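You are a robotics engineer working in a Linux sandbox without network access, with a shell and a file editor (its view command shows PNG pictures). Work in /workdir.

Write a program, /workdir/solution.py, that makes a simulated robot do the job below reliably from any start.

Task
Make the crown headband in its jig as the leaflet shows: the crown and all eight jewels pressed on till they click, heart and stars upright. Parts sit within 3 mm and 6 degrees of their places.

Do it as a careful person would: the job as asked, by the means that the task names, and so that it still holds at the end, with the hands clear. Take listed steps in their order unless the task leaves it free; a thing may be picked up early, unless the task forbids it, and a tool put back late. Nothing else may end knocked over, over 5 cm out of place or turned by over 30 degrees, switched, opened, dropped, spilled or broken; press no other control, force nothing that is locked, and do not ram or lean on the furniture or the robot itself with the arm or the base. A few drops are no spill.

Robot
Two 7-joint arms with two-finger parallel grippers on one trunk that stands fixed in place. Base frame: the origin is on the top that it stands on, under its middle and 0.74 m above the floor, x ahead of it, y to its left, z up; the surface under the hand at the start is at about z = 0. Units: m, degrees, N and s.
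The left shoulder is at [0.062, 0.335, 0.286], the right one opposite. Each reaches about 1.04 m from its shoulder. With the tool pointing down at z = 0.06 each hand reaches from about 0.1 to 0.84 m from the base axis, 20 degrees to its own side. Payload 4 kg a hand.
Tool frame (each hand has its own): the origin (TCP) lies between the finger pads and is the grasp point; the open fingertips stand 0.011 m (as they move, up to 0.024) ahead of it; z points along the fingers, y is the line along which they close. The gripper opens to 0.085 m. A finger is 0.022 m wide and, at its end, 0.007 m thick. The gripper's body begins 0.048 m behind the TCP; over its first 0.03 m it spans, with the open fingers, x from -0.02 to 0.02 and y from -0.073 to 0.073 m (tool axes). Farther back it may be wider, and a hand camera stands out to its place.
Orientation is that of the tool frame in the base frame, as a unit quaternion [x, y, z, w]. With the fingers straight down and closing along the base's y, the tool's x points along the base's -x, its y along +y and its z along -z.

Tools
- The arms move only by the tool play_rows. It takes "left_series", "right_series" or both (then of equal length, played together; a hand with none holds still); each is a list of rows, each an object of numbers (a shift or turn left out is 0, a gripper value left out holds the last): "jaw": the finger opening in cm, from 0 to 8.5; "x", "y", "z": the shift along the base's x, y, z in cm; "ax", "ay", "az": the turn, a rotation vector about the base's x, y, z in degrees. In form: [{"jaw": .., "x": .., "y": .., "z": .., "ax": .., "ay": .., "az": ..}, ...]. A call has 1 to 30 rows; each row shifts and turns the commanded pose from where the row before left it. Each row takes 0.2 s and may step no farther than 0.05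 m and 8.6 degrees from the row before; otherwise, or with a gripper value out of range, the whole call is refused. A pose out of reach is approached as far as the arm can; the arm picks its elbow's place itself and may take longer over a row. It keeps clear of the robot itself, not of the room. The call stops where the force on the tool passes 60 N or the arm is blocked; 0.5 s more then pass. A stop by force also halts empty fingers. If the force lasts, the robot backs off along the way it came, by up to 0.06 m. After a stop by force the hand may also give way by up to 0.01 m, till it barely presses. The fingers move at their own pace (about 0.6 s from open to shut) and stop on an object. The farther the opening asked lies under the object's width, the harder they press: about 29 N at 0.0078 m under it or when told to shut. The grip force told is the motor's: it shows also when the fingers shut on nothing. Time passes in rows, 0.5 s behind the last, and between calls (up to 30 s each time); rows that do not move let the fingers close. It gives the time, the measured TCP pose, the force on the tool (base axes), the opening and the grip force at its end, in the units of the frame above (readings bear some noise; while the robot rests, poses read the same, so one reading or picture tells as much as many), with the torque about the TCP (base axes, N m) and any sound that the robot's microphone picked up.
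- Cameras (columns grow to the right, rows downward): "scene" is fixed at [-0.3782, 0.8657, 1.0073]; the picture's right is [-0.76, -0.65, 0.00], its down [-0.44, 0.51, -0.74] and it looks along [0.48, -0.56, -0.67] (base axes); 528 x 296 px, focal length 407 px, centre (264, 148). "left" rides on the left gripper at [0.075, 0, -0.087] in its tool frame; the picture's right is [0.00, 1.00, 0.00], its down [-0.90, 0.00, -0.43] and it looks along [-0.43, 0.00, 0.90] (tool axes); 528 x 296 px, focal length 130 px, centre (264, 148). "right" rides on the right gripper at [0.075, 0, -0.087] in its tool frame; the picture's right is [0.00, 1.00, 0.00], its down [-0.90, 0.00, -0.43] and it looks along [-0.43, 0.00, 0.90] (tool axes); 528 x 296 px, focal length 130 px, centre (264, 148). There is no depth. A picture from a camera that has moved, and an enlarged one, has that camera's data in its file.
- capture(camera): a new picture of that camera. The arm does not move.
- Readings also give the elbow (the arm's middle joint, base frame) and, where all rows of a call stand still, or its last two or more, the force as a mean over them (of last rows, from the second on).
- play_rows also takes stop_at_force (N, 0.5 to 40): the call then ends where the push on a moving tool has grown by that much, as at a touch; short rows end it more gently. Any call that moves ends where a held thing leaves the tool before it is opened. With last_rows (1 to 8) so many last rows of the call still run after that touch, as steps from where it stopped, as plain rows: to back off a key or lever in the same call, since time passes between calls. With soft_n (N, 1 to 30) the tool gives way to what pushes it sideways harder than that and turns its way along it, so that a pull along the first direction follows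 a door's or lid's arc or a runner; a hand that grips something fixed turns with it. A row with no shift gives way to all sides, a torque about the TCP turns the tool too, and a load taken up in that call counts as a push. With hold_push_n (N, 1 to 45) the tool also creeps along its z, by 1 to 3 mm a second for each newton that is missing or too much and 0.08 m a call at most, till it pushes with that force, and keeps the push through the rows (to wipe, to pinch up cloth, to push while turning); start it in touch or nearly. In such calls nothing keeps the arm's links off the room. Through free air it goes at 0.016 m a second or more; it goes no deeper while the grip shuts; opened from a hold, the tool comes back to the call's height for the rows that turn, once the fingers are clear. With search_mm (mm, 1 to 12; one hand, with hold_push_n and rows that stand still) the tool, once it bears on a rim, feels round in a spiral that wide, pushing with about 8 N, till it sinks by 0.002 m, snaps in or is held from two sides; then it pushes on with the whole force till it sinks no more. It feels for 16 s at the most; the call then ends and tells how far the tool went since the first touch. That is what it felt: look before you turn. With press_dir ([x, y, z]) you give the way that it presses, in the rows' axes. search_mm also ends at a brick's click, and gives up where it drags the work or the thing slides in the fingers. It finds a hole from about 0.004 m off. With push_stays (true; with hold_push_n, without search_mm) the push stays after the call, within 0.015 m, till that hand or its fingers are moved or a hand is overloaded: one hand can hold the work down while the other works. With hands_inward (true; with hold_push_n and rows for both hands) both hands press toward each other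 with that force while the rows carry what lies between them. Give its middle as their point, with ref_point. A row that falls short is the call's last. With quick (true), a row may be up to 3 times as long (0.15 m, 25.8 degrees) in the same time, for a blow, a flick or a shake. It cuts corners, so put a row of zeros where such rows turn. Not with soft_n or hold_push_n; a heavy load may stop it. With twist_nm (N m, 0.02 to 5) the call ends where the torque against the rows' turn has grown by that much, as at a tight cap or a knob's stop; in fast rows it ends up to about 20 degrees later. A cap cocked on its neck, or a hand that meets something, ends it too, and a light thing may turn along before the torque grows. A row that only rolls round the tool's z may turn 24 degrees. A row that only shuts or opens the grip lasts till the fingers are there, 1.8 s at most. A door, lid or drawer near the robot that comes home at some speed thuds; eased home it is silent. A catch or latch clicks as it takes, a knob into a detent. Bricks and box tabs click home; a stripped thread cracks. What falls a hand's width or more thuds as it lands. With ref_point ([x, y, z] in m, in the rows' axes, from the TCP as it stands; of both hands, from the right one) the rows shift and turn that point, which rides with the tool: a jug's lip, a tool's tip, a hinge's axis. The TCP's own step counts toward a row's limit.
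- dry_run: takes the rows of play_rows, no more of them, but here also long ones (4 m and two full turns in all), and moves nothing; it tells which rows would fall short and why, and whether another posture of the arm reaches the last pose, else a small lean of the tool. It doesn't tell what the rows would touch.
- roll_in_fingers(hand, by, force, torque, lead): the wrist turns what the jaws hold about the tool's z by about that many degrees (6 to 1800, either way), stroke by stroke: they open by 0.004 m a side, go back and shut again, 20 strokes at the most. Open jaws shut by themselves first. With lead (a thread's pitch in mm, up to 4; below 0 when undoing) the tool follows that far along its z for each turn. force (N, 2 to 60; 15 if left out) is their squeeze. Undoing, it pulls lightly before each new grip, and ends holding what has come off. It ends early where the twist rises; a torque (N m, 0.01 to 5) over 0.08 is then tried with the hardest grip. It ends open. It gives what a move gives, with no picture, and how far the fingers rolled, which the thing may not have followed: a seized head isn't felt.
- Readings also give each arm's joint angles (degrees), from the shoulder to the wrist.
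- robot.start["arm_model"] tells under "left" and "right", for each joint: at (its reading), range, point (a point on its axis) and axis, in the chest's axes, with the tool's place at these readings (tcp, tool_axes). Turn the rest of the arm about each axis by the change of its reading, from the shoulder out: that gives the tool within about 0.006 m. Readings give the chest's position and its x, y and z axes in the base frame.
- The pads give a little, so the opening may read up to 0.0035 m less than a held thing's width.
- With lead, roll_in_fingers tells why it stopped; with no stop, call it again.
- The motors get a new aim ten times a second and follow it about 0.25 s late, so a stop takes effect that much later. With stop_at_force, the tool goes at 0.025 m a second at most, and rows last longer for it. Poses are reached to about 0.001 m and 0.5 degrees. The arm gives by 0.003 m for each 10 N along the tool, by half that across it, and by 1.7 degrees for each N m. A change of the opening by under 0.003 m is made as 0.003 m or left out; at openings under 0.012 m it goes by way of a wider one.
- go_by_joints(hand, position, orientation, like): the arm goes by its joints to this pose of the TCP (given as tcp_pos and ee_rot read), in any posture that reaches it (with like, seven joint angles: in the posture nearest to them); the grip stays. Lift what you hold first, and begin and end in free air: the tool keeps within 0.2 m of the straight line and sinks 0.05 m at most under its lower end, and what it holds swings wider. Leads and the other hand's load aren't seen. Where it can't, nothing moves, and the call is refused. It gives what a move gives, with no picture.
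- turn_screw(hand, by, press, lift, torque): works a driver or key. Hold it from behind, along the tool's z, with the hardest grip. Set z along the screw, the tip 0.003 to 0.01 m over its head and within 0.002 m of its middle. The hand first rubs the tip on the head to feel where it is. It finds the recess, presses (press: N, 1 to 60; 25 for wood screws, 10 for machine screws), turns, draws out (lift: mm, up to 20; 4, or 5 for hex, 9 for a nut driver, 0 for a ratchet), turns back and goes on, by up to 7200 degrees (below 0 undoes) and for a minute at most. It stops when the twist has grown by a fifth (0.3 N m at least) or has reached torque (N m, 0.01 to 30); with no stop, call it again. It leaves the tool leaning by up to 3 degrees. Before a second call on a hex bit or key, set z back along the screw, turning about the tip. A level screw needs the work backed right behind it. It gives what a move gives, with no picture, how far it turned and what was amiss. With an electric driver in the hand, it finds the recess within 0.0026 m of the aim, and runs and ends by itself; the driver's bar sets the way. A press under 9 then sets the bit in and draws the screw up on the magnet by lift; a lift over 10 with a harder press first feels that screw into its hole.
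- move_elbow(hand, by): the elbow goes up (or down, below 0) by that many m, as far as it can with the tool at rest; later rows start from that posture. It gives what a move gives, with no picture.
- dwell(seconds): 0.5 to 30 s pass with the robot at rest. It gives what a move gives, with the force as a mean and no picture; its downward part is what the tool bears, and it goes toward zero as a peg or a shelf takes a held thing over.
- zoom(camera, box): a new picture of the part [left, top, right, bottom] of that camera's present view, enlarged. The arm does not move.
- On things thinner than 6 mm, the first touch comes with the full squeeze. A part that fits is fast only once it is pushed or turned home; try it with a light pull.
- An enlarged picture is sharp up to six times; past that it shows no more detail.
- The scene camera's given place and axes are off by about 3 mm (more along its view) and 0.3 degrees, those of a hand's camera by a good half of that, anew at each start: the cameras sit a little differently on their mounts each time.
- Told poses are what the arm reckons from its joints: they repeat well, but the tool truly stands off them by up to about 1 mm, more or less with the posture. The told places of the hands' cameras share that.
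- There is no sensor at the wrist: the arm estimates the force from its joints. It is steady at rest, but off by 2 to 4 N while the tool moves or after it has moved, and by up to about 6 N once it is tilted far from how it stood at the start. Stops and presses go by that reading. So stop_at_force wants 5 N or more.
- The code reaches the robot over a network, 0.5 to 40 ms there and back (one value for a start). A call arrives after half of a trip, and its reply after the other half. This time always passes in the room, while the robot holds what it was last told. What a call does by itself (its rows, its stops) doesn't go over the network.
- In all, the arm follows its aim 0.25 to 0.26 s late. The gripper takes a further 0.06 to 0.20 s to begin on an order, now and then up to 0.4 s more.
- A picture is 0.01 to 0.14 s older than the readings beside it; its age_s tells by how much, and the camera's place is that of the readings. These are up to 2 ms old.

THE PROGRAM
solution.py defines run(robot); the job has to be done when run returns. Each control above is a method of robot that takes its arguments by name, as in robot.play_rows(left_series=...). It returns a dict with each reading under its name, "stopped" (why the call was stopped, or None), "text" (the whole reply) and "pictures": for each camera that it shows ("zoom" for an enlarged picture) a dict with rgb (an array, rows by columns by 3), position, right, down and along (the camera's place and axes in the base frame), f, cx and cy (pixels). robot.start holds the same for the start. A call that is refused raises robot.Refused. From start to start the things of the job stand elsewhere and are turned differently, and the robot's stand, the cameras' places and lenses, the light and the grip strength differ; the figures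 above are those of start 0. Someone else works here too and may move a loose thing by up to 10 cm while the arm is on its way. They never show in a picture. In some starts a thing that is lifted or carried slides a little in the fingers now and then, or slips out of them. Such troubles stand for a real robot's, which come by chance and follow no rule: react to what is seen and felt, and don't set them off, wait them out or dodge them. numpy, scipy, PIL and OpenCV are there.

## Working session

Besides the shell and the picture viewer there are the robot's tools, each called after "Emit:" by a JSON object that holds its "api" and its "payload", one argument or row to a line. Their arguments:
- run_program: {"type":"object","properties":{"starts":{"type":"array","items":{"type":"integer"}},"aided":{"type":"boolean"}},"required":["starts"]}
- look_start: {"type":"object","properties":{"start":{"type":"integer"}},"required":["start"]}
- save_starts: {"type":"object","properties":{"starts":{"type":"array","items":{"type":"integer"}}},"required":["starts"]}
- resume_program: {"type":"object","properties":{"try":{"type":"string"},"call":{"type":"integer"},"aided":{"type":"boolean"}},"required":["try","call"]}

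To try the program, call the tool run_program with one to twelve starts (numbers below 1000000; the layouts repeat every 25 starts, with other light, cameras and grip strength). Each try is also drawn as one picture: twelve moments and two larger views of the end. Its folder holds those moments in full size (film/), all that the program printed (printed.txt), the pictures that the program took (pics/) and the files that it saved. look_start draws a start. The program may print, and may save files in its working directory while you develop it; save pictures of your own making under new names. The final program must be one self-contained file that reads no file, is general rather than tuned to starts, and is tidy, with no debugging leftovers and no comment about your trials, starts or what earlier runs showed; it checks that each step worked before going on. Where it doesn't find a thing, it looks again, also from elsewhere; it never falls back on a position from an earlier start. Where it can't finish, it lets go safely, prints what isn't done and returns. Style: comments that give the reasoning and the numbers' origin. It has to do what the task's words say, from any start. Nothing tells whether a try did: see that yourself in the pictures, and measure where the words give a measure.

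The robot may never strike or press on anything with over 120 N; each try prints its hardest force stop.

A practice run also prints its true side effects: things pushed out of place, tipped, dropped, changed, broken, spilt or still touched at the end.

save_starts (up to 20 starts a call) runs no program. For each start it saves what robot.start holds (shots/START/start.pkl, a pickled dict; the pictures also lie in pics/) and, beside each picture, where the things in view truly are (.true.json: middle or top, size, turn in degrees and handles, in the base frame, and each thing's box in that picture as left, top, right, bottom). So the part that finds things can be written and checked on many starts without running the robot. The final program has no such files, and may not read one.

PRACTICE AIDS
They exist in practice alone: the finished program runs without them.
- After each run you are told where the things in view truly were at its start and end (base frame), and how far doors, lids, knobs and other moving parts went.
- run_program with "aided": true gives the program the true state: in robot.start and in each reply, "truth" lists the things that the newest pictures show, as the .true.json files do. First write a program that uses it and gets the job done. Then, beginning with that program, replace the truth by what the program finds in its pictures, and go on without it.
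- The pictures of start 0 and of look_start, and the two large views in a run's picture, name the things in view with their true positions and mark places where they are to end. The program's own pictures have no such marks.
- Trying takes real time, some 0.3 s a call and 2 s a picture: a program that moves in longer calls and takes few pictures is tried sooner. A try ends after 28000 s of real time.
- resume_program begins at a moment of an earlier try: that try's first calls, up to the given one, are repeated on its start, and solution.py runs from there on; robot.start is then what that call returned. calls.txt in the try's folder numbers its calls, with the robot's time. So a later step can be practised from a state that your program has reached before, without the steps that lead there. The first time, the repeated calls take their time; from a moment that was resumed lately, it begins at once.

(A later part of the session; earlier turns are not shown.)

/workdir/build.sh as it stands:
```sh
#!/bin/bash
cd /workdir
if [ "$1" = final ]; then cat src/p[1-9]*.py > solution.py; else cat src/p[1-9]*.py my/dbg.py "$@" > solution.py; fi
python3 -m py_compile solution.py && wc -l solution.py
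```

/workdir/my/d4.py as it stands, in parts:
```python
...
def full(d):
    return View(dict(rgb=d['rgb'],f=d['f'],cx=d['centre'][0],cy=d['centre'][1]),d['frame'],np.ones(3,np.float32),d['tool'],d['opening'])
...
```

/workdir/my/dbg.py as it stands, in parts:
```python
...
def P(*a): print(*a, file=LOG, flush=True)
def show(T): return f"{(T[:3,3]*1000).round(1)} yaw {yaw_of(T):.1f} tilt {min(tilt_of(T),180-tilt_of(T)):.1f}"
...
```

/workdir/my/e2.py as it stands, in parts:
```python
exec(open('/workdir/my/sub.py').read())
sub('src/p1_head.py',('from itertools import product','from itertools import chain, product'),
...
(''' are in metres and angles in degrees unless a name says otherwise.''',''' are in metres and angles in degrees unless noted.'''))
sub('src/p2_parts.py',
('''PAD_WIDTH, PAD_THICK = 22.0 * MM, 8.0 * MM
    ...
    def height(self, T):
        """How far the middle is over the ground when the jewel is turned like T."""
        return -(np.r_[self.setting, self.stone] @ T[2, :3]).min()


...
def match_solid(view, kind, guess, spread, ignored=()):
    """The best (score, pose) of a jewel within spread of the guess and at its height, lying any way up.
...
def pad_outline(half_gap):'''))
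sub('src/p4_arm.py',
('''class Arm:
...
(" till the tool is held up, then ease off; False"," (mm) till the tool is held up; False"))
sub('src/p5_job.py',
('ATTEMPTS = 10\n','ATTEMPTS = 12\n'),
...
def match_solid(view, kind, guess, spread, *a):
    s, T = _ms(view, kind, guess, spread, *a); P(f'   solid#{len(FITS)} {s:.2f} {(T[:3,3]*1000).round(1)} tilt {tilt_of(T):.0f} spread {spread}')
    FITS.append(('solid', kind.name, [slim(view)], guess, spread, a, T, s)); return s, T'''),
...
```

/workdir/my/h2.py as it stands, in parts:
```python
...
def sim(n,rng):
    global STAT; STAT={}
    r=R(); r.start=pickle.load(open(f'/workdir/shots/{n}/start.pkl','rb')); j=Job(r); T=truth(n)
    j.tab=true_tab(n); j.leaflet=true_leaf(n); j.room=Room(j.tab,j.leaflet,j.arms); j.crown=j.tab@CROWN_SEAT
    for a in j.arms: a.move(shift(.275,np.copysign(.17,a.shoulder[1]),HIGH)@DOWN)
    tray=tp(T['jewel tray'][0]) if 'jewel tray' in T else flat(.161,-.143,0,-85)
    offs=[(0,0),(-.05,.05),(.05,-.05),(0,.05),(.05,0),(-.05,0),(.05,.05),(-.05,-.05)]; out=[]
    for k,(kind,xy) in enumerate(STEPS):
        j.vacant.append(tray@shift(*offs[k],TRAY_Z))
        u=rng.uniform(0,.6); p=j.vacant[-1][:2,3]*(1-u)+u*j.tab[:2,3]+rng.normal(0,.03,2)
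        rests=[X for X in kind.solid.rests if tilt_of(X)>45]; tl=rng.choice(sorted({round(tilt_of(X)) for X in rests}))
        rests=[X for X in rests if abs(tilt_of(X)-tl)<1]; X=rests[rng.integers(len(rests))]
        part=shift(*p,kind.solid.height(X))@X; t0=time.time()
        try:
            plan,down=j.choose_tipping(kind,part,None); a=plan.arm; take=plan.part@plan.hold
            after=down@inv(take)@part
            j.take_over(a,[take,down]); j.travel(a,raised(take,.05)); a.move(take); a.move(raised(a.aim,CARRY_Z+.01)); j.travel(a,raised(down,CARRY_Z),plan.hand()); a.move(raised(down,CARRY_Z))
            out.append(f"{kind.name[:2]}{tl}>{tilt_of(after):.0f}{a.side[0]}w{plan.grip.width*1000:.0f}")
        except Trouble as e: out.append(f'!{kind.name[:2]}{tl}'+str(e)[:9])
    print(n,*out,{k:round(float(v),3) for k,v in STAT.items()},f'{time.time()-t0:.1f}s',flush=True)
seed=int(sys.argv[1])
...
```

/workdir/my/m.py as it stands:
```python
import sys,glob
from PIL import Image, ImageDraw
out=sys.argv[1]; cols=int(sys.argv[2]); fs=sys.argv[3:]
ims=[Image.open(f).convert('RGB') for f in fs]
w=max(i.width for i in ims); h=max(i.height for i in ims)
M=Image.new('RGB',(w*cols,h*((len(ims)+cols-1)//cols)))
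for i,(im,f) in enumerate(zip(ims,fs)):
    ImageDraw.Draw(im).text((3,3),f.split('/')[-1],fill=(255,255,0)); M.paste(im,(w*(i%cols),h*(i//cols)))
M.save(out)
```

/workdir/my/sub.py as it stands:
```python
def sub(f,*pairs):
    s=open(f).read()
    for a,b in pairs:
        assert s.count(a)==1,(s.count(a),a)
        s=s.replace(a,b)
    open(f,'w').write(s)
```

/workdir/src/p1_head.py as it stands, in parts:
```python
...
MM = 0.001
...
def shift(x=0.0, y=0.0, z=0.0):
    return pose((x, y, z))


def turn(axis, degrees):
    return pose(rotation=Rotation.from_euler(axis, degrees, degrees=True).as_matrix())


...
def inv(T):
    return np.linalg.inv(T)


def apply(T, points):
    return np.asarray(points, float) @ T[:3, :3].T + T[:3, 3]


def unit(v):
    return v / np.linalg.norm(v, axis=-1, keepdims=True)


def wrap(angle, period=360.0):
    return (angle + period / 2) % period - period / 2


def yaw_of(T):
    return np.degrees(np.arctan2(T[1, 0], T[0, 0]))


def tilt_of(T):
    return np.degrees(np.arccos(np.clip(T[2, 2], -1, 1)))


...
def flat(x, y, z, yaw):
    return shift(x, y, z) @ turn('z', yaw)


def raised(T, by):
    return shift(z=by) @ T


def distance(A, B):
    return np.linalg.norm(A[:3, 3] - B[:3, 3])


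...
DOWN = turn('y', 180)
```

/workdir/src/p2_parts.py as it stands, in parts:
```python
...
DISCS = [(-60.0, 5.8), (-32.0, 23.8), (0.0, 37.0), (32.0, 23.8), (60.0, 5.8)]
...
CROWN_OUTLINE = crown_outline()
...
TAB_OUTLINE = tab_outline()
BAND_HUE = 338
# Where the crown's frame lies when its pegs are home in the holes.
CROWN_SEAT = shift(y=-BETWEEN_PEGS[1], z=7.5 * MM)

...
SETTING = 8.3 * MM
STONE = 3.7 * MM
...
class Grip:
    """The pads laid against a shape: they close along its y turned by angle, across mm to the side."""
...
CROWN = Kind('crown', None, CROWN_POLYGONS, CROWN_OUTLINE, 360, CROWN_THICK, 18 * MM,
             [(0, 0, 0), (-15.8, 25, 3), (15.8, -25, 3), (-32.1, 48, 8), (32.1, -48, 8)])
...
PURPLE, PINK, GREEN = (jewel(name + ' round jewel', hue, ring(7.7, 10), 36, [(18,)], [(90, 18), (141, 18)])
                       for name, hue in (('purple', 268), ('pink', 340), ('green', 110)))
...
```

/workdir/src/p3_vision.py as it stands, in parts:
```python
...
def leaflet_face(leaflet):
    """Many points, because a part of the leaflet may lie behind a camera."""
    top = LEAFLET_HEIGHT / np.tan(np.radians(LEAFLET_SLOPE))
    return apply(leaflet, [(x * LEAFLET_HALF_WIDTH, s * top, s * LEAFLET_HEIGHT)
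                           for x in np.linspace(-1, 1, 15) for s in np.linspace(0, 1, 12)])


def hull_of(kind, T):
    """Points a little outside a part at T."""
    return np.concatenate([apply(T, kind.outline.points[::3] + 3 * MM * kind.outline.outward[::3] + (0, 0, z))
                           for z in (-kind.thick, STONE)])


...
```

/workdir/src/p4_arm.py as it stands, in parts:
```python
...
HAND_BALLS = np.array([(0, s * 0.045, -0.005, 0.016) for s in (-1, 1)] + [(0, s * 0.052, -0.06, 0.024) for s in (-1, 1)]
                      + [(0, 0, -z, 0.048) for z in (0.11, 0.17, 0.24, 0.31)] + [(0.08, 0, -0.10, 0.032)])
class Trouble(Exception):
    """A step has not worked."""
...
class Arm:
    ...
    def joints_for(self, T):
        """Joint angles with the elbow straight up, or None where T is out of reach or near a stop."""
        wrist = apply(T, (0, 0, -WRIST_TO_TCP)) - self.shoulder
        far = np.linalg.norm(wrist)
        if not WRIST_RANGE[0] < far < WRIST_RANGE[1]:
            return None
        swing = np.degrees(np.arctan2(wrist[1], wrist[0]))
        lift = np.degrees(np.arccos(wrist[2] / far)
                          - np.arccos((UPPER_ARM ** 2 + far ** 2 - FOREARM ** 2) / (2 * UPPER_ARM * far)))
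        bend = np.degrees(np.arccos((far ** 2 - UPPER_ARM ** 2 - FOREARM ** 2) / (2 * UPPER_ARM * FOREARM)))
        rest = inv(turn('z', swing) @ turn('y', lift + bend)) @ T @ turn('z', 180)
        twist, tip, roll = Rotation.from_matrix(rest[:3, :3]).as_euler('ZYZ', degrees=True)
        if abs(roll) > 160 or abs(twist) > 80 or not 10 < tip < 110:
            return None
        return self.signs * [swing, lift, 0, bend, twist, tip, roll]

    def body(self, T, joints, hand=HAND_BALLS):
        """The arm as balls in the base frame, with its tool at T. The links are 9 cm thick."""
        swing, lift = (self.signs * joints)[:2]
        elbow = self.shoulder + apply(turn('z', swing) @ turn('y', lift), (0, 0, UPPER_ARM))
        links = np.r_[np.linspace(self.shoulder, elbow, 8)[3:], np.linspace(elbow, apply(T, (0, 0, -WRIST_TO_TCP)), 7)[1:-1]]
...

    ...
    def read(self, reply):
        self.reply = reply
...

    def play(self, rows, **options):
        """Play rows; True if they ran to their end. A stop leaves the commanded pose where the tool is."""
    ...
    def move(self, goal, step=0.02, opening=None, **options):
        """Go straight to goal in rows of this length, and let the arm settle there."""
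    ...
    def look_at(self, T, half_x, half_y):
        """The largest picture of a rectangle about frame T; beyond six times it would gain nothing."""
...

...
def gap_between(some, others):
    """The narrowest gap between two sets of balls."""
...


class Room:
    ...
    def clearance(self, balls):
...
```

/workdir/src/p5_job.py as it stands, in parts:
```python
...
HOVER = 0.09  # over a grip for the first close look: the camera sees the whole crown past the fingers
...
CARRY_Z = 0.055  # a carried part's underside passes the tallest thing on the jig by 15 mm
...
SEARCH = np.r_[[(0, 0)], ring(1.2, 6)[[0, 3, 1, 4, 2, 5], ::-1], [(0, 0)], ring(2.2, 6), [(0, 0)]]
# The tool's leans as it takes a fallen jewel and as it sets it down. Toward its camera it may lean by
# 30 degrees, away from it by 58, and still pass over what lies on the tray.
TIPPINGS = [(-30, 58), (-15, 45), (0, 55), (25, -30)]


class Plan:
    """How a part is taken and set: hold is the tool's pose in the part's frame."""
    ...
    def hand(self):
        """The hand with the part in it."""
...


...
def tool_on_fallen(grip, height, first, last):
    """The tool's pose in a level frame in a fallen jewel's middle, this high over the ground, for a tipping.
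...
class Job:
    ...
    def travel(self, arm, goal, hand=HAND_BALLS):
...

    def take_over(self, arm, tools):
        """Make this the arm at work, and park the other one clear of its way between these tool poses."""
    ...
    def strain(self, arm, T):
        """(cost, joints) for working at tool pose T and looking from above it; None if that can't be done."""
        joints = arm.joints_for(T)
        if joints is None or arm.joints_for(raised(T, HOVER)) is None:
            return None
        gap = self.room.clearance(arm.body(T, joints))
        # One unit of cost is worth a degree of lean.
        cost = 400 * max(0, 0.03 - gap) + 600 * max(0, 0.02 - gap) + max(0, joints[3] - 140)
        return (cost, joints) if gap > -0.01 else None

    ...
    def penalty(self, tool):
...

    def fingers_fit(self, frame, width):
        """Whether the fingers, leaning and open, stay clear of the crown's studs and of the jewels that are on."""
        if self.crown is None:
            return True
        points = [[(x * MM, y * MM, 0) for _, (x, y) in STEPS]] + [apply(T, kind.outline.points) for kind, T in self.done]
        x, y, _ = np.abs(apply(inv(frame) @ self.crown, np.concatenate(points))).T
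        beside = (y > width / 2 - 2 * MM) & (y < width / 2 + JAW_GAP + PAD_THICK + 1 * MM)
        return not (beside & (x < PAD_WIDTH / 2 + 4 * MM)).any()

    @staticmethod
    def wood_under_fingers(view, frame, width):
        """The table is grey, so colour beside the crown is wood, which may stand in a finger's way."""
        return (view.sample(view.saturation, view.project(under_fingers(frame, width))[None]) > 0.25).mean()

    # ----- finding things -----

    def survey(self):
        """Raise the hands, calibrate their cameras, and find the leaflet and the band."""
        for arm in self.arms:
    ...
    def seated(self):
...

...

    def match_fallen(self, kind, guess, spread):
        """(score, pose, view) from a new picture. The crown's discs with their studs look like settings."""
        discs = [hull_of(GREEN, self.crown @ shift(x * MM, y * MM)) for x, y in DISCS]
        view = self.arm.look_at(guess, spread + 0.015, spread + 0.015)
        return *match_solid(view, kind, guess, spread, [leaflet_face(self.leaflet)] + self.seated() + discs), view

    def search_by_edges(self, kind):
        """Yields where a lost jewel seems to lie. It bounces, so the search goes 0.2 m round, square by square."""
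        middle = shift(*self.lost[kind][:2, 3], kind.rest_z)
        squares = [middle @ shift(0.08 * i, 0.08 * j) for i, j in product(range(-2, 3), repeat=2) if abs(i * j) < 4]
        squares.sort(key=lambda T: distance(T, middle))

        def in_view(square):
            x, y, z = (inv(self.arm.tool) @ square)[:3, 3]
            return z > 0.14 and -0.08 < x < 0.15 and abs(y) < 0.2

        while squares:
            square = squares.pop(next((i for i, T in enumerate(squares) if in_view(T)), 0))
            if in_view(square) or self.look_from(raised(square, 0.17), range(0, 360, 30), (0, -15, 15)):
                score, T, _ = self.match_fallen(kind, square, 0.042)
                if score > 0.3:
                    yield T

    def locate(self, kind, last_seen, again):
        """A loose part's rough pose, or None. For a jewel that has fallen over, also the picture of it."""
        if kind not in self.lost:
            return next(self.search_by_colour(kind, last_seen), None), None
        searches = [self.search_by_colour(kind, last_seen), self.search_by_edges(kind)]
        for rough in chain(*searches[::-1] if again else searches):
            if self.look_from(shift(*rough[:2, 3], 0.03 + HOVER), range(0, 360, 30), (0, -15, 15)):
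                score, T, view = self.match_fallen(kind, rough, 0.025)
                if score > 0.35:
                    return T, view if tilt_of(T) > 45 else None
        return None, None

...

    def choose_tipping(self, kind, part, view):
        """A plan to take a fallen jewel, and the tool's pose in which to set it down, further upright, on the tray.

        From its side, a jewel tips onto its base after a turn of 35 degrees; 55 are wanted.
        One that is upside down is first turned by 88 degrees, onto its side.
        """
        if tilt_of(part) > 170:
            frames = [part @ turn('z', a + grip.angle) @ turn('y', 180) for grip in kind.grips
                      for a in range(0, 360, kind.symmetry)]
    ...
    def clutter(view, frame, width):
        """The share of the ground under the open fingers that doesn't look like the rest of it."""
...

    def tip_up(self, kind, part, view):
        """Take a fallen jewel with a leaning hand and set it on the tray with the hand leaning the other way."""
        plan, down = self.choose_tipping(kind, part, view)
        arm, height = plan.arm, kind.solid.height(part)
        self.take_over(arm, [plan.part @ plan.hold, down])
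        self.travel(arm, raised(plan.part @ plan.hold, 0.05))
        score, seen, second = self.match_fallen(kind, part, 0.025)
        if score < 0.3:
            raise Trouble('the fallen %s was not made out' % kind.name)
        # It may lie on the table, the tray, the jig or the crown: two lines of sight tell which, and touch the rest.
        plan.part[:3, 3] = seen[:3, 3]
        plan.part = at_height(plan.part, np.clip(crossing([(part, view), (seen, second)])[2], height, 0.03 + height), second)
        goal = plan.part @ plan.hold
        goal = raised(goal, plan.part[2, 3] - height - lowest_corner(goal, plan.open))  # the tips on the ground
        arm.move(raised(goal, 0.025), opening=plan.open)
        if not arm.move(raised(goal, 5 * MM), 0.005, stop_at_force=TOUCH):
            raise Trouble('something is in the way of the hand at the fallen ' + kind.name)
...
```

View /workdir/shots/23/pics/000_scene.png

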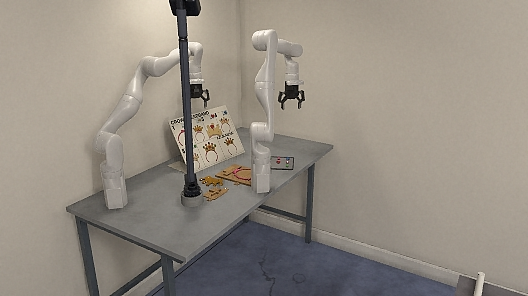

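```bash
cd /workdir && python3 - <<'EOF'
exec(open('my/sub.py').read())
sub('src/p4_arm.py',
("""        twist, tip, roll = Rotation.from_matrix(rest[:3, :3]).as_euler('ZYZ', degrees=True)
        if abs(roll) > 160 or abs(twist) > 80 or not 10 < tip < 110:
            return None
        return self.signs * [swing, lift, 0, bend, twist, tip, roll]
""","""        plain = Rotation.from_matrix(rest[:3, :3]).as_euler('ZYZ', degrees=True)
        for twist, tip, roll in (plain, wrap(plain * (1, -1, 1) + (180, 0, 180))):  # the second has the wrist turned over
            if max(abs(twist), abs(roll)) < 160 and 10 < abs(tip) < 110:
                return self.signs * [swing, lift, 0, bend, twist, tip, roll]
        return None
"""))
sub('src/p5_job.py',
("""        if joints is None or arm.joints_for(raised(T, HOVER)) is None:
            return None
        gap = self.room.clearance(arm.body(T, joints))
        # One unit of cost is worth a degree of lean.
        cost = 400 * max(0, 0.03 - gap) + 600 * max(0, 0.02 - gap) + max(0, joints[3] - 140)
""","""        if joints is None or above is None or np.abs(joints - above).max() > 90:
            return None
        gap = self.room.clearance(arm.body(T, joints))
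        # One unit of cost is worth a degree of lean. A much twisted forearm makes for wide swings.
        cost = (400 * max(0, 0.03 - gap) + 600 * max(0, 0.02 - gap) + max(0, joints[3] - 140)
                + 25 * (max(abs(joints[4]), abs(above[4])) > 80))
"""),
("""        joints = arm.joints_for(T)
        if joints is None or above""","""        joints, above = arm.joints_for(T), arm.joints_for(raised(T, HOVER))
        if joints is None or above"""))
s=open('my/h2.py').read()
a=s.index("        try:\n"); b=s.index("    print(n,*out")
s=s[:a]+'''        o=f"{kind.name[:2]}{tl}"
        try:
          for step in range(6):
            plan,down=j.choose_tipping(kind,part,None); a=plan.arm; take=plan.part@plan.hold
            after=down@inv(take)@part
            j.take_over(a,[take,down]); j.travel(a,raised(take,.05)); a.move(take); a.move(raised(a.aim,CARRY_Z+.01)); j.travel(a,raised(down,CARRY_Z),plan.hand()); a.move(raised(down,CARRY_Z))
            t=tilt_of(after); o+=f">{t:.0f}{a.side[0]}"+"*"*int(abs(a.joints[4])>80)
            if t<50: break
            t2=90 if t<107 else 141 if (t<155 and kind.symmetry==36) else 180
            ax=unit(np.cross([0,0,1],after[:3,2])); part=after.copy(); part[:3,:3]=Rotation.from_rotvec(ax*np.radians(t2-t)).as_matrix()@after[:3,:3]; part[2,3]=.004+kind.solid.height(part)
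          else: o='!!'+o
          out.append(o)
        except Trouble as e: out.append('!'+o+str(e)[:5])
'''+s[b:]
open('my/h2.py','w').write(s)
EOF
(OMP_NUM_THREADS=1 python3 my/h2.py 1 $(seq 0 12) > /tmp/a.txt 2>&1 &  OMP_NUM_THREADS=1 python3 my/h2.py 1 $(seq 13 24) > /tmp/b.txt 2>&1; wait); cat /tmp/a.txt /tmp/b.txt | cut -d'{' -f1
```

```text
0 re90>35r bl180>92l>35l bl180>92l>35l pu180>92l>35l pi90>35l pi141>86r>35l gr180>92l>35l gr90>30l 
1 !re90neith bl90>35r !bl90neith pu180>92r>35r pi141>86r>35r pi90>35r gr180>92r>35r gr180>92r>35r 
2 re90>35l !!bl180>125l>125l>125l>125l>125l>125l !bl90neith !pu180>125lneith !pi180>125lneith pi180>125l>81l>30l gr180>125l>81l>30l gr180>120l>86l>35l 
3 re180>92l>35l bl180>92l>35l bl180>92l>35l pu90>35l pi90>35l pi141>86l>35l gr90>35l gr90>35r 
4 re90>35r bl90>35r bl90>35r pu180>92r>35r pi141>86r>35r pi90>35r gr180>92r>35r !gr141neith 
5 !!re180>120r>120r>120r>120r>120r>120r bl90>30r bl180>92r>35r pu90>35r pi180>92r>35r pi180>92r>35r gr90>35r !gr90neith 
6 re90>35l bl180>92l>35l bl90>35l pu90>35l pi141>86l>35l pi180>92l>35l gr90>35r gr90>35l 
7 !re90neith bl90>35r bl90>35r pu90>35r pi90>35r pi141>86r>35r gr141>86r>35r gr141>53r>35r 
8 !re90neith bl90>35r bl90>35r pu90>35r pi90>35r pi180>92r>35r gr180>92r>35r gr180>92r>35r 
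9 re90>35r* bl90>35r* bl180>92r>35r pu141>86r>35r pi90>35r pi90>35r gr180>92r>35r gr90>35r 
10 !!re180>120r>120r>120r>120r>120r>120r !!bl180>120r>120r>120r>120r>120r>120r bl180>92r>35r pu180>92r>35r pi90>35r pi180>92r>35r gr90>35r gr180>92r>35r 
11 re90>35r bl90>35r !bl90neith pu141>86r>35r pi141>86r>35r pi141>86r>35r gr141>86r>35r gr141>86r>35r 
12 !!re180>120r>120r>120r>120r>120r>120r !!bl180>120r>120r>120r>120r>120r>120r bl90>35r pu180>92r>35r pi141>86r>35r !pi141neith gr90>35r gr180>92r>35r 
13 re90>35r bl90>30r bl90>2r pu180>92r>35r pi141>86r>35r !pi90neith gr141>86r>35r gr180>92r>35r 
14 re90>35r bl90>35r bl90>35r pu90>35r pi90>35r pi180>92r>35r gr141>86r>35r gr90>35r 
15 re90>35r bl180>92r>35r bl90>35r pu180>92r>35r pi141>86r>35r pi141>86r>35r gr90>35r gr90>35r 
16 re180>92l>35l bl180>92l>35l bl180>92l>35l pu141>86r>35l pi141>86r>35l pi141>86l>35l gr180>92l>35l gr90>35l 
17 !!re180>125l>125l>125l>125l>125l>125l bl90>35l !!bl180>125l>125l>125l>125l>125l>125l pu90>30l pi90>30l pi180>120l>81l>30l gr90>30l gr141>81l>35l 
18 !!re180>125r>125r>125r>125r>125r>125r bl90>35r* bl90>35r pu180>92r>35r pi90>35r pi180>92r>35r gr90>35r !gr90neith 
19 !!re180>120r>120r>120r>120r>120r>120r bl90>35r bl90>35r pu141>86r>35r pi141>86r>35r pi90>35r gr141>86r>35r gr141>81r>35r 
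20 re90>35r bl180>92r>35r bl180>92r>35r pu180>92r>35r pi180>92r>35r pi141>86r>35r gr180>92r>35r gr141>86r>35r 
21 re180>92r>35r bl180>92r>35r bl180>92r>35r !pu141neith pi141>86r>35r pi141>86r>35r gr90>35r gr180>92r>35r 
22 re90>35r bl90>35r bl180>92r>35r pu90>35r pi90>35r pi141>86r>35r gr141>86r>35r gr90>35r 
23 !re90neith bl90>35r* bl90>35r !pu90neith pi90>2r* !pi90neith !gr90neith !gr141neith 
24 !re90neith !!bl180>120r>120r>120r>120r>120r>120r bl180>92r>35r pu141>86r>35r pi141>86r>35r pi141>86r>35r gr141>86r>35r gr90>30r 
```

```bash
cd /workdir && ls runs/024_start122/pics | head -30 && python3 my/m.py pics/a.png 2 $(ls runs/024_start122/pics/*.png | sed -n '5,12p')
```

```text
000_left.json
000_left.png
000_right.json
000_right.png
000_scene.json
000_scene.png
006_zoom.json
006_zoom.png
007_zoom.json
007_zoom.png
008_left.json
008_left.png
009_right.json
009_right.png
010_zoom.json
010_zoom.png
011_zoom.json
011_zoom.png
018_zoom.json
018_zoom.png
020_zoom.json
020_zoom.png
022_zoom.json
022_zoom.png
027_left.json
027_left.png
028_zoom.json
028_zoom.png
029_zoom.json
029_zoom.png
```

View /workdir/pics/a.png

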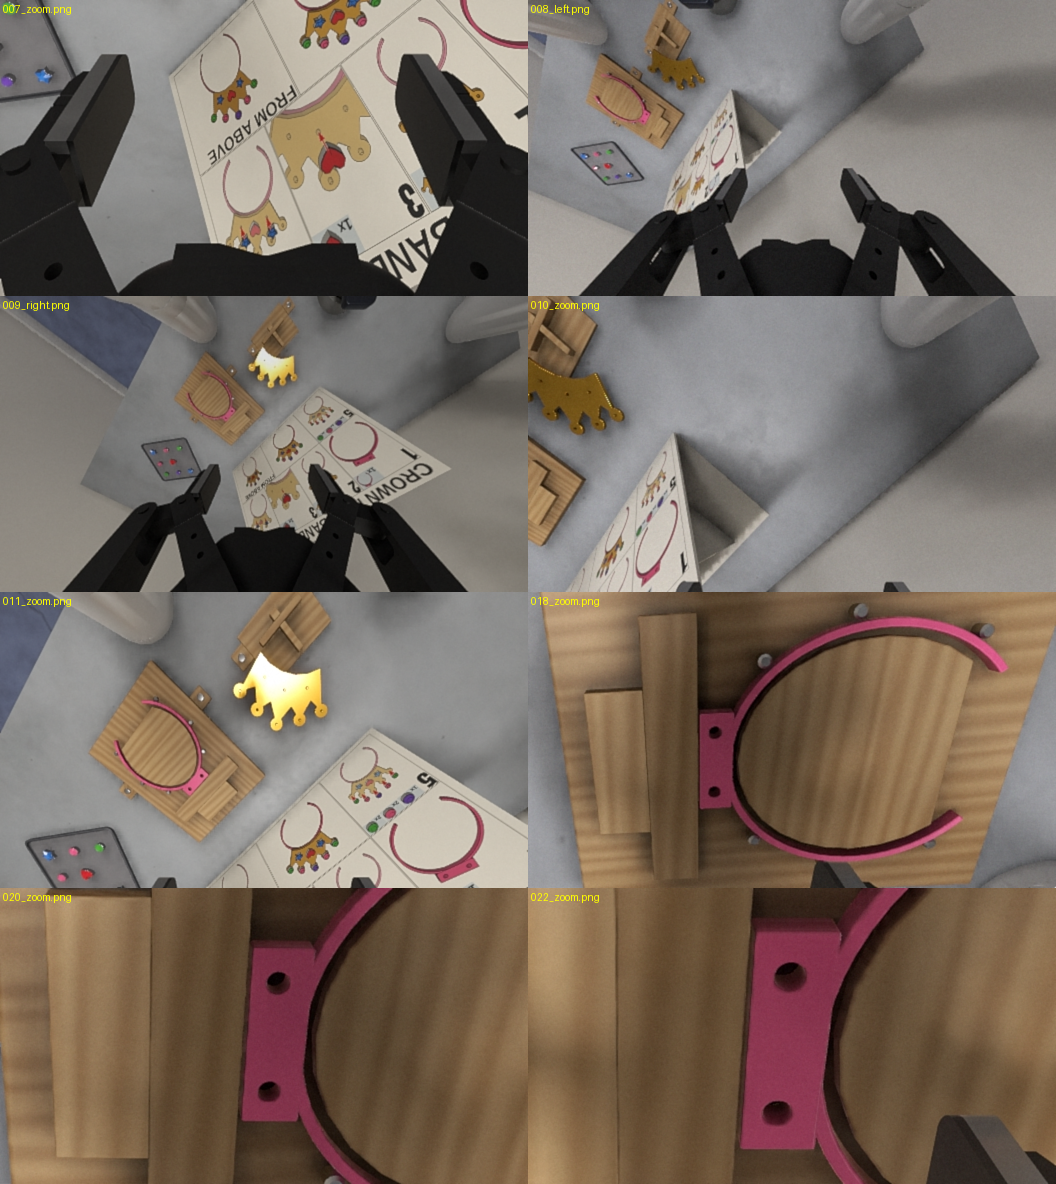

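```bash
cd /workdir && python3 - <<'EOF'
exec(open('my/sub.py').read())
s=open('src/p5_job.py').read()
a=s.index("    def choose_tipping("); b=s.index("    @staticmethod\n    def clutter")
s=s[:a]+'''    def leaning(self, arm, spots):
        """Each (spot, lean, cost, joints) in which the tool can lean with its tips at one of these level frames."""
        crown = np.c_[apply(self.crown, CROWN_OUTLINE.points[::8]), np.full(len(CROWN_OUTLINE.points[::8]), SETTING + STONE)]
        ways = []
        for spot, lean in product(spots, TIPPING_LEANS):
            T = spot @ turn('y', lean) @ DOWN @ shift(z=-0.025)
            if (s := self.strain(arm, T)) and gap_between(arm.body(T, s[1], HAND_BALLS[2:]), crown) > 4 * MM:
                ways.append((spot, lean, s[0] + 0.1 * abs(lean) + self.penalty(T), s[1]))
        return ways

    def choose_tipping(self, kind, part, view):
        """A plan to take a fallen jewel, and the tool's pose in which to set it down further upright.

        A jewel falls onto its base once it tilts by under 54 degrees, so 35 are aimed for. One that
        is upside down takes two goes. It is set on the jig's block or where a jewel was taken from.
        """
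        if tilt_of(part) > 170:
            yaws = [yaw_of(part @ turn('z', a + grip.angle)) for grip in kind.grips for a in range(0, 360, kind.symmetry)]
        else:
            yaws = [np.degrees(np.arctan2(part[1, 2], part[0, 2]))]
        spots = [flat(*T[:3, 3], yaw) for T in [self.tab @ BLOCK] + self.vacant[-2:] for yaw in range(0, 360, 15)]
        downs, ways = {arm: self.leaning(arm, spots) for arm in self.arms}, []
        for yaw in {round(yaw + flip) % 360 for yaw in yaws for flip in (0, 180)}:
            frame = flat(*part[:3, 3], yaw)
            corners = apply(inv(frame) @ part, kind.solid.setting)[..., :2].reshape(-1, 2)
            grip = Grip([cv2.convexHull(np.float32(corners / MM))[:, 0]], 0)
            if not self.fingers_fit(frame, grip.width):
                continue
            base = 20 * self.clutter(view, frame @ grip.frame, grip.width)
            for arm in self.arms:
                for _, first, cost_1, joints_1 in self.leaning(arm, [frame]):
                    left = {last: tilt_of(turn('y', last - first) @ inv(frame) @ part) for last in TIPPING_LEANS}
                    ways += [(base + cost_1 + cost_2 + 1.5 * max(35, left[last]) + np.abs(joints_1 - joints_2).sum() / 80,
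                              arm, frame, grip, first, spot, last) for spot, last, cost_2, joints_2 in downs[arm]]
        for _, arm, frame, grip, first, spot, last in sorted(ways, key=lambda way: way[0]):
            hold = tool_on_fallen(grip, kind.solid.height(part), first, last)
            down = spot @ turn('y', last - first) @ hold
            if self.strain(arm, frame @ hold) and self.strain(arm, down):
                self.plan = Plan(kind, arm, grip, hold, frame, None)
                return self.plan, down
        raise Trouble('neither arm can take the fallen ' + kind.name)

'''+s[b:]
open('src/p5_job.py','w').write(s)
sub('src/p5_job.py',
("""# The tool's leans as it takes a fallen jewel and as it sets it down. Toward its camera it may lean by
# 30 degrees, away from it by 58, and still pass over what lies on the tray.
TIPPINGS = [(-30, 58), (-15, 45), (0, 55), (25, -30)]
""","""# The tool's leans as it takes a fallen jewel and as it sets it down. Toward its camera it may lean by
# 30 degrees, away from it by 58, and still pass over what lies on the tray.
TIPPING_LEANS = (-30, -15, 0, 15, 30, 45, 58)
"""))
sub('src/p2_parts.py',("""BAND_HUE = 338
""","""BAND_HUE = 338
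BLOCK = shift(0, -70 * MM, -2 * MM)  # the middle of the flat block that the band is bent round
"""))
s=open('my/h2.py').read().replace("part[2,3]=.004+","part[2,3]=(.018 if distance(part,j.tab@BLOCK)<.03 else .004)+").replace("""{a.side[0]}"+""","""{a.side[0]}{'B' if distance(after,j.tab@BLOCK)<.03 else ''}"+""")
open('my/h2.py','w').write(s)
EOF
(OMP_NUM_THREADS=1 python3 my/h2.py 1 $(seq 0 12) > /tmp/a.txt 2>&1 &  OMP_NUM_THREADS=1 python3 my/h2.py 1 $(seq 13 24) > /tmp/b.txt 2>&1; wait); cat /tmp/a.txt /tmp/b.txt | sed 's/{.*}//'
```

```text
0 re90>32rB bl180>92l>32l bl180>92l>30l pu180>92l>30l pi90>30rB pi141>53l>30l gr180>92r>30l gr90>30l  0.5s
1 re90>47l bl90>32r bl90>30lB pu180>92r>30r pi141>53r>30r pi90>30r gr180>92r>30r gr180>92l>30r  0.9s
2 re90>30l bl180>92l>32l !bl90neith pu180>92l>32l pi180>92l>32l pi180>92l>32l gr180>92l>45rB gr180>92l>45rB  1.0s
3 re180>92l>32l bl180>92l>32l bl180>92l>32l pu90>30l pi90>32l pi141>53l>32l gr90>30l gr90>30l  0.6s
4 re90>30lB bl90>30r bl90>30lB pu180>92r>30r pi141>53lB>32l pi90>30r gr180>92l>30r gr141>111rB>83l>30r  1.0s
5 re180>105lB>45l bl90>30lB bl180>92r>32r pu90>30lB pi180>92r>30r pi180>92l>30r gr90>30r gr90>60rB>30lB  0.6s
6 re90>32l bl180>92l>30l bl90>30l pu90>30lB pi141>53l>30lB pi180>92l>32l gr90>30l gr90>30l  0.6s
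7 re90>30lB bl90>30r bl90>30r pu90>30r pi90>30r pi141>53r>32r gr141>53r>30r gr141>53r>30r  1.1s
8 re90>30lB bl90>30r bl90>32r pu90>30r pi90>30r pi180>92r>30r gr180>92r>30r gr180>92r>30r  1.2s
9 re90>30lB bl90>30lB bl180>92r>30r pu141>53r>30r pi90>30r pi90>30r gr180>92l>30r gr90>30r  0.3s
10 re180>92l>30r bl180>105lB>45lB bl180>92lB>45lB pu180>92r>30r pi90>30r pi180>92l>30r gr90>30r gr180>92lB>32l  0.9s
11 re90>30r bl90>30r bl90>60rB>45l pu141>53r>30r pi141>53r>32r pi141>53r>30r gr141>53r>30r gr141>53r>30r  0.8s
12 re180>105lB>32l bl180>92r>30lB bl90>30r pu180>92l>30r pi141>66r>32r pi141>111rB>83l>30r gr90>30lB gr180>92l>30r  1.0s
13 re90>30r bl90>30r bl90>30r pu180>92l>30r pi141>83r>30r pi90>30l gr141>53l>30r gr180>92l>30r  0.7s
14 re90>30lB bl90>30lB bl90>30r pu90>30r pi90>30r pi180>92r>30r gr141>53r>30rB gr90>30r  0.4s
15 re90>30r bl180>92r>30r bl90>30r pu180>92r>30r pi141>53l>30r pi141>53r>30r gr90>30lB gr90>30r  0.4s
16 re180>92l>30rB bl180>92l>32l bl180>92l>30rB pu141>53l>32l pi141>53l>32l pi141>68l>32l gr180>92lB>45rB gr90>47l  0.4s
17 re180>92l>32l bl90>30l bl180>92lB>32r* pu90>30l pi90>30l pi180>92l>32l gr90>30l gr141>68l>30rB  1.2s
18 re180>105lB>45l bl90>30r bl90>32r pu180>92r>30r pi90>30lB pi180>92r>32r gr90>30lB gr90>60rB>30lB  0.8s
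19 re180>105l>30r bl90>30r bl90>30r pu141>53r>30r pi141>53r>32lB pi90>30r gr141>53l>30r gr141>53r>32r  0.9s
20 re90>30r bl180>92r>32r bl180>92l>30r pu180>92r>30r pi180>92r>30r pi141>53r>30r gr180>92r>30r gr141>53r>30r  1.2s
21 re180>92r>30r bl180>92r>30r bl180>92r>30r pu141>53l>30r pi141>53r>30r pi141>53lB>45l gr90>30lB gr180>92r>30r  1.3s
22 re90>30r bl90>30r bl180>92r>30r pu90>30r pi90>30r pi141>68r>30r gr141>68r>30r gr90>30r  0.3s
23 re90>47l bl90>30r bl90>30r pu90>30lB pi90>30lB pi90>30lB gr90>30lB gr141>126r>66r>30r  0.9s
24 re90>60rB>30lB bl180>105lB>45l bl180>92r>32lB pu141>53l>30r pi141>53r>30r pi141>53r>32r gr141>53r>32r gr90>30r  0.3s
```

```bash
cd /workdir && python3 - <<'EOF'
exec(open('my/sub.py').read())
sub('src/p5_job.py',
('''    def match_fallen(self, kind, guess, spread):
        """(score, pose, view) from a new picture. The crown's discs with their studs look like settings."""
        discs = [hull_of(GREEN, self.crown @ shift(x * MM, y * MM)) for x, y in DISCS]
        view = self.arm.look_at(guess, spread + 0.015, spread + 0.015)
        return *match_solid(view, kind, guess, spread, [leaflet_face(self.leaflet)] + self.seated() + discs), view
''','''    def match_fallen(self, kind, T, spreads=(0.025, 0.007)):
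        """(score, pose, view) from ever closer pictures. The crown's discs with their studs look like settings."""
        discs = [hull_of(GREEN, self.crown @ shift(x * MM, y * MM)) for x, y in DISCS]
        for spread in spreads:
            view = self.arm.look_at(shift(*T[:3, 3]), spread + 0.015, spread + 0.015)
            score, T = match_solid(view, kind, T, spread, [leaflet_face(self.leaflet)] + self.seated() + discs)
        return score, T, view
'''),
("self.match_fallen(kind, square, 0.042)","self.match_fallen(kind, square, [0.042])"),
("self.match_fallen(kind, rough, 0.025)","self.match_fallen(kind, rough)"),
("""        score, seen, second = self.match_fallen(kind, part, 0.025)
        if score < 0.3:
""","""        score, seen, second = self.match_fallen(kind, part)
        if score < 0.3 or tilt_of(inv(part) @ seen) > 45:
"""))
EOF
cat > my/drop2.py <<'EOF'

# ---- practice harness: let jewels fall from the fingers during the carry ----
RNG = [None]; DROPPED = set()
_travel = Job.travel
def truth_of(job, kind):
    out = []
    for side in ('left', 'right'):
        r = job.robot.capture(camera=side); tr = r.get('truth', []); tr = tr['things'] if isinstance(tr, dict) else tr
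        out += [(tuple(t['centre']), t['tilt']) for t in tr if kind.name in t['name']]
    return sorted(set(out))
def travel(self, arm, goal, hand=HAND_BALLS):
    if RNG[0] is None: RNG[0] = np.random.default_rng(int(self.robot.start['pictures']['left']['rgb'].sum()) % 100000 + SEED)
    rng, plan = RNG[0], self.holding
    if plan and plan.kind is not CROWN and plan.spin is not None and len(self.done) not in DROPPED:
        DROPPED.add(len(self.done))
        if rng.uniform() < PDROP:
            T = arm.aim.copy(); T[:2, 3] += rng.uniform(0, 0.9) * (goal - T)[:2, 3]; T[2, 3] += rng.uniform(0, 0.01)
            for lean in rng.permutation([-25, 25]).tolist() + [0]:
                if (s := self.strain(arm, T @ turn('y', lean))) and s[0] < 20: T = T @ turn('y', lean); break
            _travel(self, arm, T, hand)
            arm.play([{'jaw': 4.0, 'x': float(rng.uniform(-.6, .6)), 'y': float(rng.uniform(-.6, .6))}] * 2); arm.aim = arm.tool
            arm.grip(plan.shut); P('DROP at', show(arm.tool), truth_of(self, plan.kind))
            raise Trouble('the hand was stopped on its way')
    return _travel(self, arm, goal, hand)
Job.travel = travel
_tip = Job.tip_up
def tip_up(self, kind, *a):
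    P('  TRUTH before', truth_of(self, kind))
    try: return _tip(self, kind, *a)
    finally: P('  TRUTH after', truth_of(self, kind))
Job.tip_up = tip_up
SEED, PDROP = 0, 0.5
EOF
./build.sh my/drop2.py
```

```text
1722 solution.py
```

Emit:
{"api": "run_program", "payload": {
  "starts": [1,9,16,23],
  "aided": true
}}

```text
start 1: the program ran to its end; ended at 1917 s after 1677 calls; force stops 0; side effects: none; picture: runs/026_start1/film.png
truly, at the start (base frame, m): gold crown middle [0.161, -0.157, 0.008], turned 65.0 degrees; red heart jewel middle [0.414, -0.499, 0.01], turned -49.0 degrees; blue star jewel middle [0.449, -0.435, 0.01], turned -60.0 degrees; blue star jewel middle [0.382, -0.56, 0.01], turned -94.0 degrees; green round jewel middle [0.352, -0.464, 0.01], turned -74.0 degrees; pink round jewel middle [0.428, -0.546, 0.01], turned -65.0 degrees; purple round jewel middle [0.462, -0.484, 0.01], turned -74.0 degrees; pink round jewel middle [0.366, -0.512, 0.01], turned -54.0 degrees; green round jewel middle [0.476, -0.532, 0.01], turned -74.0 degrees; leaflet middle [0.544, -0.16, 0.133], turned -57.0 degrees; jewel tray middle [0.414, -0.498, 0.005], turned -74.0 degrees; pink headband middle [0.246, -0.32, 0.016], turned -45.0 degrees
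truly, at the end (base frame, m): gold crown middle [0.3, -0.263, 0.023], turned -44.0 degrees; red heart jewel middle [0.293, -0.271, 0.033], turned -45.0 degrees; blue star jewel middle [0.309, -0.298, 0.033], turned 170.0 degrees; blue star jewel middle [0.266, -0.255, 0.033], turned -44.0 degrees; green round jewel middle [0.26, -0.218, 0.033], turned -81.0 degrees; pink round jewel middle [0.339, -0.269, 0.033], turned 100.0 degrees; purple round jewel middle [0.324, -0.238, 0.033], turned -54.0 degrees; pink round jewel middle [0.292, -0.225, 0.033], turned -152.0 degrees; green round jewel middle [0.346, -0.301, 0.033], turned 137.0 degrees; pink headband middle [0.246, -0.32, 0.016], turned -44.0 degrees; leaflet middle [0.544, -0.16, 0.133], turned -57.0 degrees; jewel tray middle [0.424, -0.489, 0.005], turned -71.0 degrees
Trouble: something is in the way of the hand at the crown
Trouble: the hand was stopped on its way
Trouble: the hand was stopped on its way
Trouble: the hand was stopped on its way
Trouble: something is in the way of the hand at the purple round jewel
Trouble: something is in the way of the hand at the purple round jewel
Trouble: something is in the way of the hand at the purple round jewel
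Trouble: something is in the way of the hand at the purple round jewel
Trouble: something is in the way of the hand at the purple round jewel
Trouble: something is in the way of the hand at the purple round jewel
Trouble: something is in the way of the hand at the purple round jewel
Trouble: something is in the way of the hand at the purple round jewel
Trouble: something is in the way of the hand at the purple round jewel
Trouble: the fingers did not close squarely on the purple round jewel
Trouble: the hand was stopped on its way
Trouble: the fingers did not close on the fallen pink round jewel
Trouble: it found no way there; nothing moved
Trouble: it found no way there; nothing moved
Trouble: the hand was stopped on its way
Trouble: it found no way there; nothing moved
Trouble: the hand was stopped on its way
Trouble: something is in the way of the hand at the fallen green round jewel
Trouble: it found no way there; nothing moved
Trouble: the fallen green round jewel was not made out
Trouble: the fallen green round jewel was not made out
Trouble: it found no way there; nothing moved
Trouble: it found no way there; nothing moved
Trouble: the fingers did not close on the fallen green round jewel
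Trouble: the hand was stopped on its way
Trouble: it found no way there; nothing moved
The crown and all eight jewels have clicked into their places.

start 9: the program ran to its end; ended at 991 s after 809 calls; force stops 0; side effects: none; picture: runs/026_start9/film.png
truly, at the start (base frame, m): gold crown middle [0.113, -0.138, 0.019], turned 122.0 degrees; red heart jewel middle [0.364, -0.524, 0.01], turned 7.0 degrees; blue star jewel middle [0.332, -0.459, 0.01], turned -4.0 degrees; blue star jewel middle [0.397, -0.585, 0.01], turned -38.0 degrees; green round jewel middle [0.301, -0.555, 0.01], turned -18.0 degrees; pink round jewel middle [0.412, -0.538, 0.01], turned -9.0 degrees; purple round jewel middle [0.38, -0.475, 0.01], turned -18.0 degrees; pink round jewel middle [0.349, -0.571, 0.01], turned 2.0 degrees; green round jewel middle [0.427, -0.491, 0.01], turned -18.0 degrees; leaflet middle [0.356, -0.063, 0.133], turned -40.0 degrees; jewel tray middle [0.364, -0.523, 0.005], turned -18.0 degrees; pink headband middle [0.246, -0.32, 0.016], turned -45.0 degrees
truly, at the end (base frame, m): gold crown middle [0.304, -0.266, 0.023], turned -47.0 degrees; red heart jewel middle [0.297, -0.274, 0.033], turned -47.0 degrees; blue star jewel middle [0.27, -0.256, 0.033], turned 25.0 degrees; blue star jewel middle [0.31, -0.301, 0.033], turned 96.0 degrees; green round jewel middle [0.267, -0.22, 0.033], turned 62.0 degrees; pink round jewel middle [0.299, -0.228, 0.033], turned -45.0 degrees; purple round jewel middle [0.33, -0.242, 0.033], turned 30.0 degrees; pink round jewel middle [0.343, -0.274, 0.033], turned 61.0 degrees; green round jewel middle [0.349, -0.307, 0.033], turned 25.0 degrees; pink headband middle [0.247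, -0.32, 0.016], turned -47.0 degrees; leaflet middle [0.356, -0.063, 0.133], turned -40.0 degrees; jewel tray middle [0.364, -0.523, 0.005], turned -18.0 degrees
Trouble: the hand was stopped on its way
Trouble: the hand was stopped on its way
Trouble: the hand was stopped on its way
Trouble: it found no way there; nothing moved
The crown and all eight jewels have clicked into their places.

start 16: the program ran to its end; ended at 632 s after 344 calls; force stops 0; side effects: none; picture: runs/026_start16/film.png
truly, at the start (base frame, m): gold crown middle [0.233, 0.253, 0.007], turned 8.0 degrees; red heart jewel middle [0.158, -0.125, 0.01], turned -67.0 degrees; blue star jewel middle [0.212, -0.077, 0.01], turned -78.0 degrees; blue star jewel middle [0.108, -0.173, 0.01], turned -112.0 degrees; purple round jewel middle [0.209, -0.127, 0.01], turned -92.0 degrees; pink round jewel middle [0.109, -0.123, 0.01], turned -72.0 degrees; green round jewel middle [0.207, -0.177, 0.01], turned -92.0 degrees; leaflet middle [0.468, 0.145, 0.133], turned -78.0 degrees; pink headband middle [0.148, 0.1, 0.016], turned -90.0 degrees; jewel tray middle [0.159, -0.125, 0.005], turned -92.0 degrees
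truly, at the end (base frame, m): gold crown middle [0.226, 0.1, 0.023], turned -90.0 degrees; red heart jewel middle [0.127, -0.018, 0.009], turned 103.0 degrees; blue star jewel middle [0.221, -0.033, 0.01], turned -58.0 degrees; blue star jewel middle [0.159, -0.164, 0.01], turned -86.0 degrees; green round jewel middle [0.124, -0.064, 0.01], turned -73.0 degrees; pink round jewel middle [0.198, -0.149, 0.01], turned -72.0 degrees; purple round jewel middle [0.237, -0.081, 0.01], turned -71.0 degrees; pink round jewel middle [0.137, -0.112, 0.01], turned -53.0 degrees; green round jewel middle [0.254, -0.128, 0.01], turned -71.0 degrees; pink headband middle [0.147, 0.1, 0.016], turned -90.0 degrees; jewel tray middle [0.188, -0.097, 0.005], turned -72.0 degrees; leaflet middle [0.468, 0.145, 0.133], turned -78.0 degrees
Trouble: the hand was stopped on its way
Trouble: the fingers did not close on the fallen red heart
Trouble: no clear way for the right arm
Trouble: no clear way for the right arm
Trouble: no clear way for the right arm
Trouble: the fingers did not close on the fallen red heart
Trouble: the fallen red heart was not made out
Trouble: the fallen red heart was not made out
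Trouble: the fallen red heart was not made out
Trouble: something is in the way of the hand at the fallen red heart
Trouble: something is in the way of the hand at the fallen red heart
Trouble: the fallen red heart was not made out
Trouble: the fallen red heart was not made out
Trouble: something is in the way of the hand at the fallen red heart
Trouble: the fallen red heart was not made out
Not done: red heart, blue star, blue star, purple round jewel, pink round jewel, pink round jewel, green round jewel, green round jewel

start 23: the program ran to its end; ended at 1308 s after 976 calls; force stops 0; side effects: none; picture: runs/026_start23/film.png
truly, at the start (base frame, m): gold crown middle [0.177, -0.107, 0.007], turned 50.0 degrees; red heart jewel middle [0.337, -0.495, 0.01], turned 6.0 degrees; blue star jewel middle [0.306, -0.43, 0.01], turned -5.0 degrees; blue star jewel middle [0.369, -0.557, 0.01], turned -39.0 degrees; green round jewel middle [0.273, -0.525, 0.01], turned -19.0 degrees; pink round jewel middle [0.384, -0.51, 0.01], turned -10.0 degrees; purple round jewel middle [0.353, -0.447, 0.01], turned -19.0 degrees; pink round jewel middle [0.321, -0.541, 0.01], turned 1.0 degrees; green round jewel middle [0.4, -0.463, 0.01], turned -19.0 degrees; leaflet middle [0.494, -0.12, 0.133], turned -53.0 degrees; jewel tray middle [0.337, -0.494, 0.005], turned -19.0 degrees
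truly, at the end (base frame, m): gold crown middle [0.269, -0.232, 0.023], turned -47.0 degrees; red heart jewel middle [0.261, -0.239, 0.033], turned -45.0 degrees; blue star jewel middle [0.234, -0.222, 0.033], turned 26.0 degrees; blue star jewel middle [0.275, -0.266, 0.033], turned 26.0 degrees; green round jewel middle [0.231, -0.185, 0.033], turned -10.0 degrees; pink round jewel middle [0.263, -0.193, 0.033], turned 61.0 degrees; purple round jewel middle [0.295, -0.208, 0.033], turned 25.0 degrees; pink round jewel middle [0.307, -0.24, 0.033], turned 61.0 degrees; green round jewel middle [0.313, -0.273, 0.033], turned -82.0 degrees; pink headband middle [0.211, -0.286, 0.016], turned -47.0 degrees; leaflet middle [0.494, -0.12, 0.133], turned -53.0 degrees; jewel tray middle [0.336, -0.494, 0.005], turned -19.0 degrees
Trouble: the hand was stopped on its way
Trouble: it found no way there; nothing moved
Trouble: it found no way there; nothing moved
Trouble: the hand was stopped on its way
Trouble: the blue star has moved
Trouble: the hand was stopped on its way
Trouble: the hand was stopped on its way
Trouble: the hand was stopped on its way
Trouble: it found no way there; nothing moved
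The crown and all eight jewels have clicked into their places.
```

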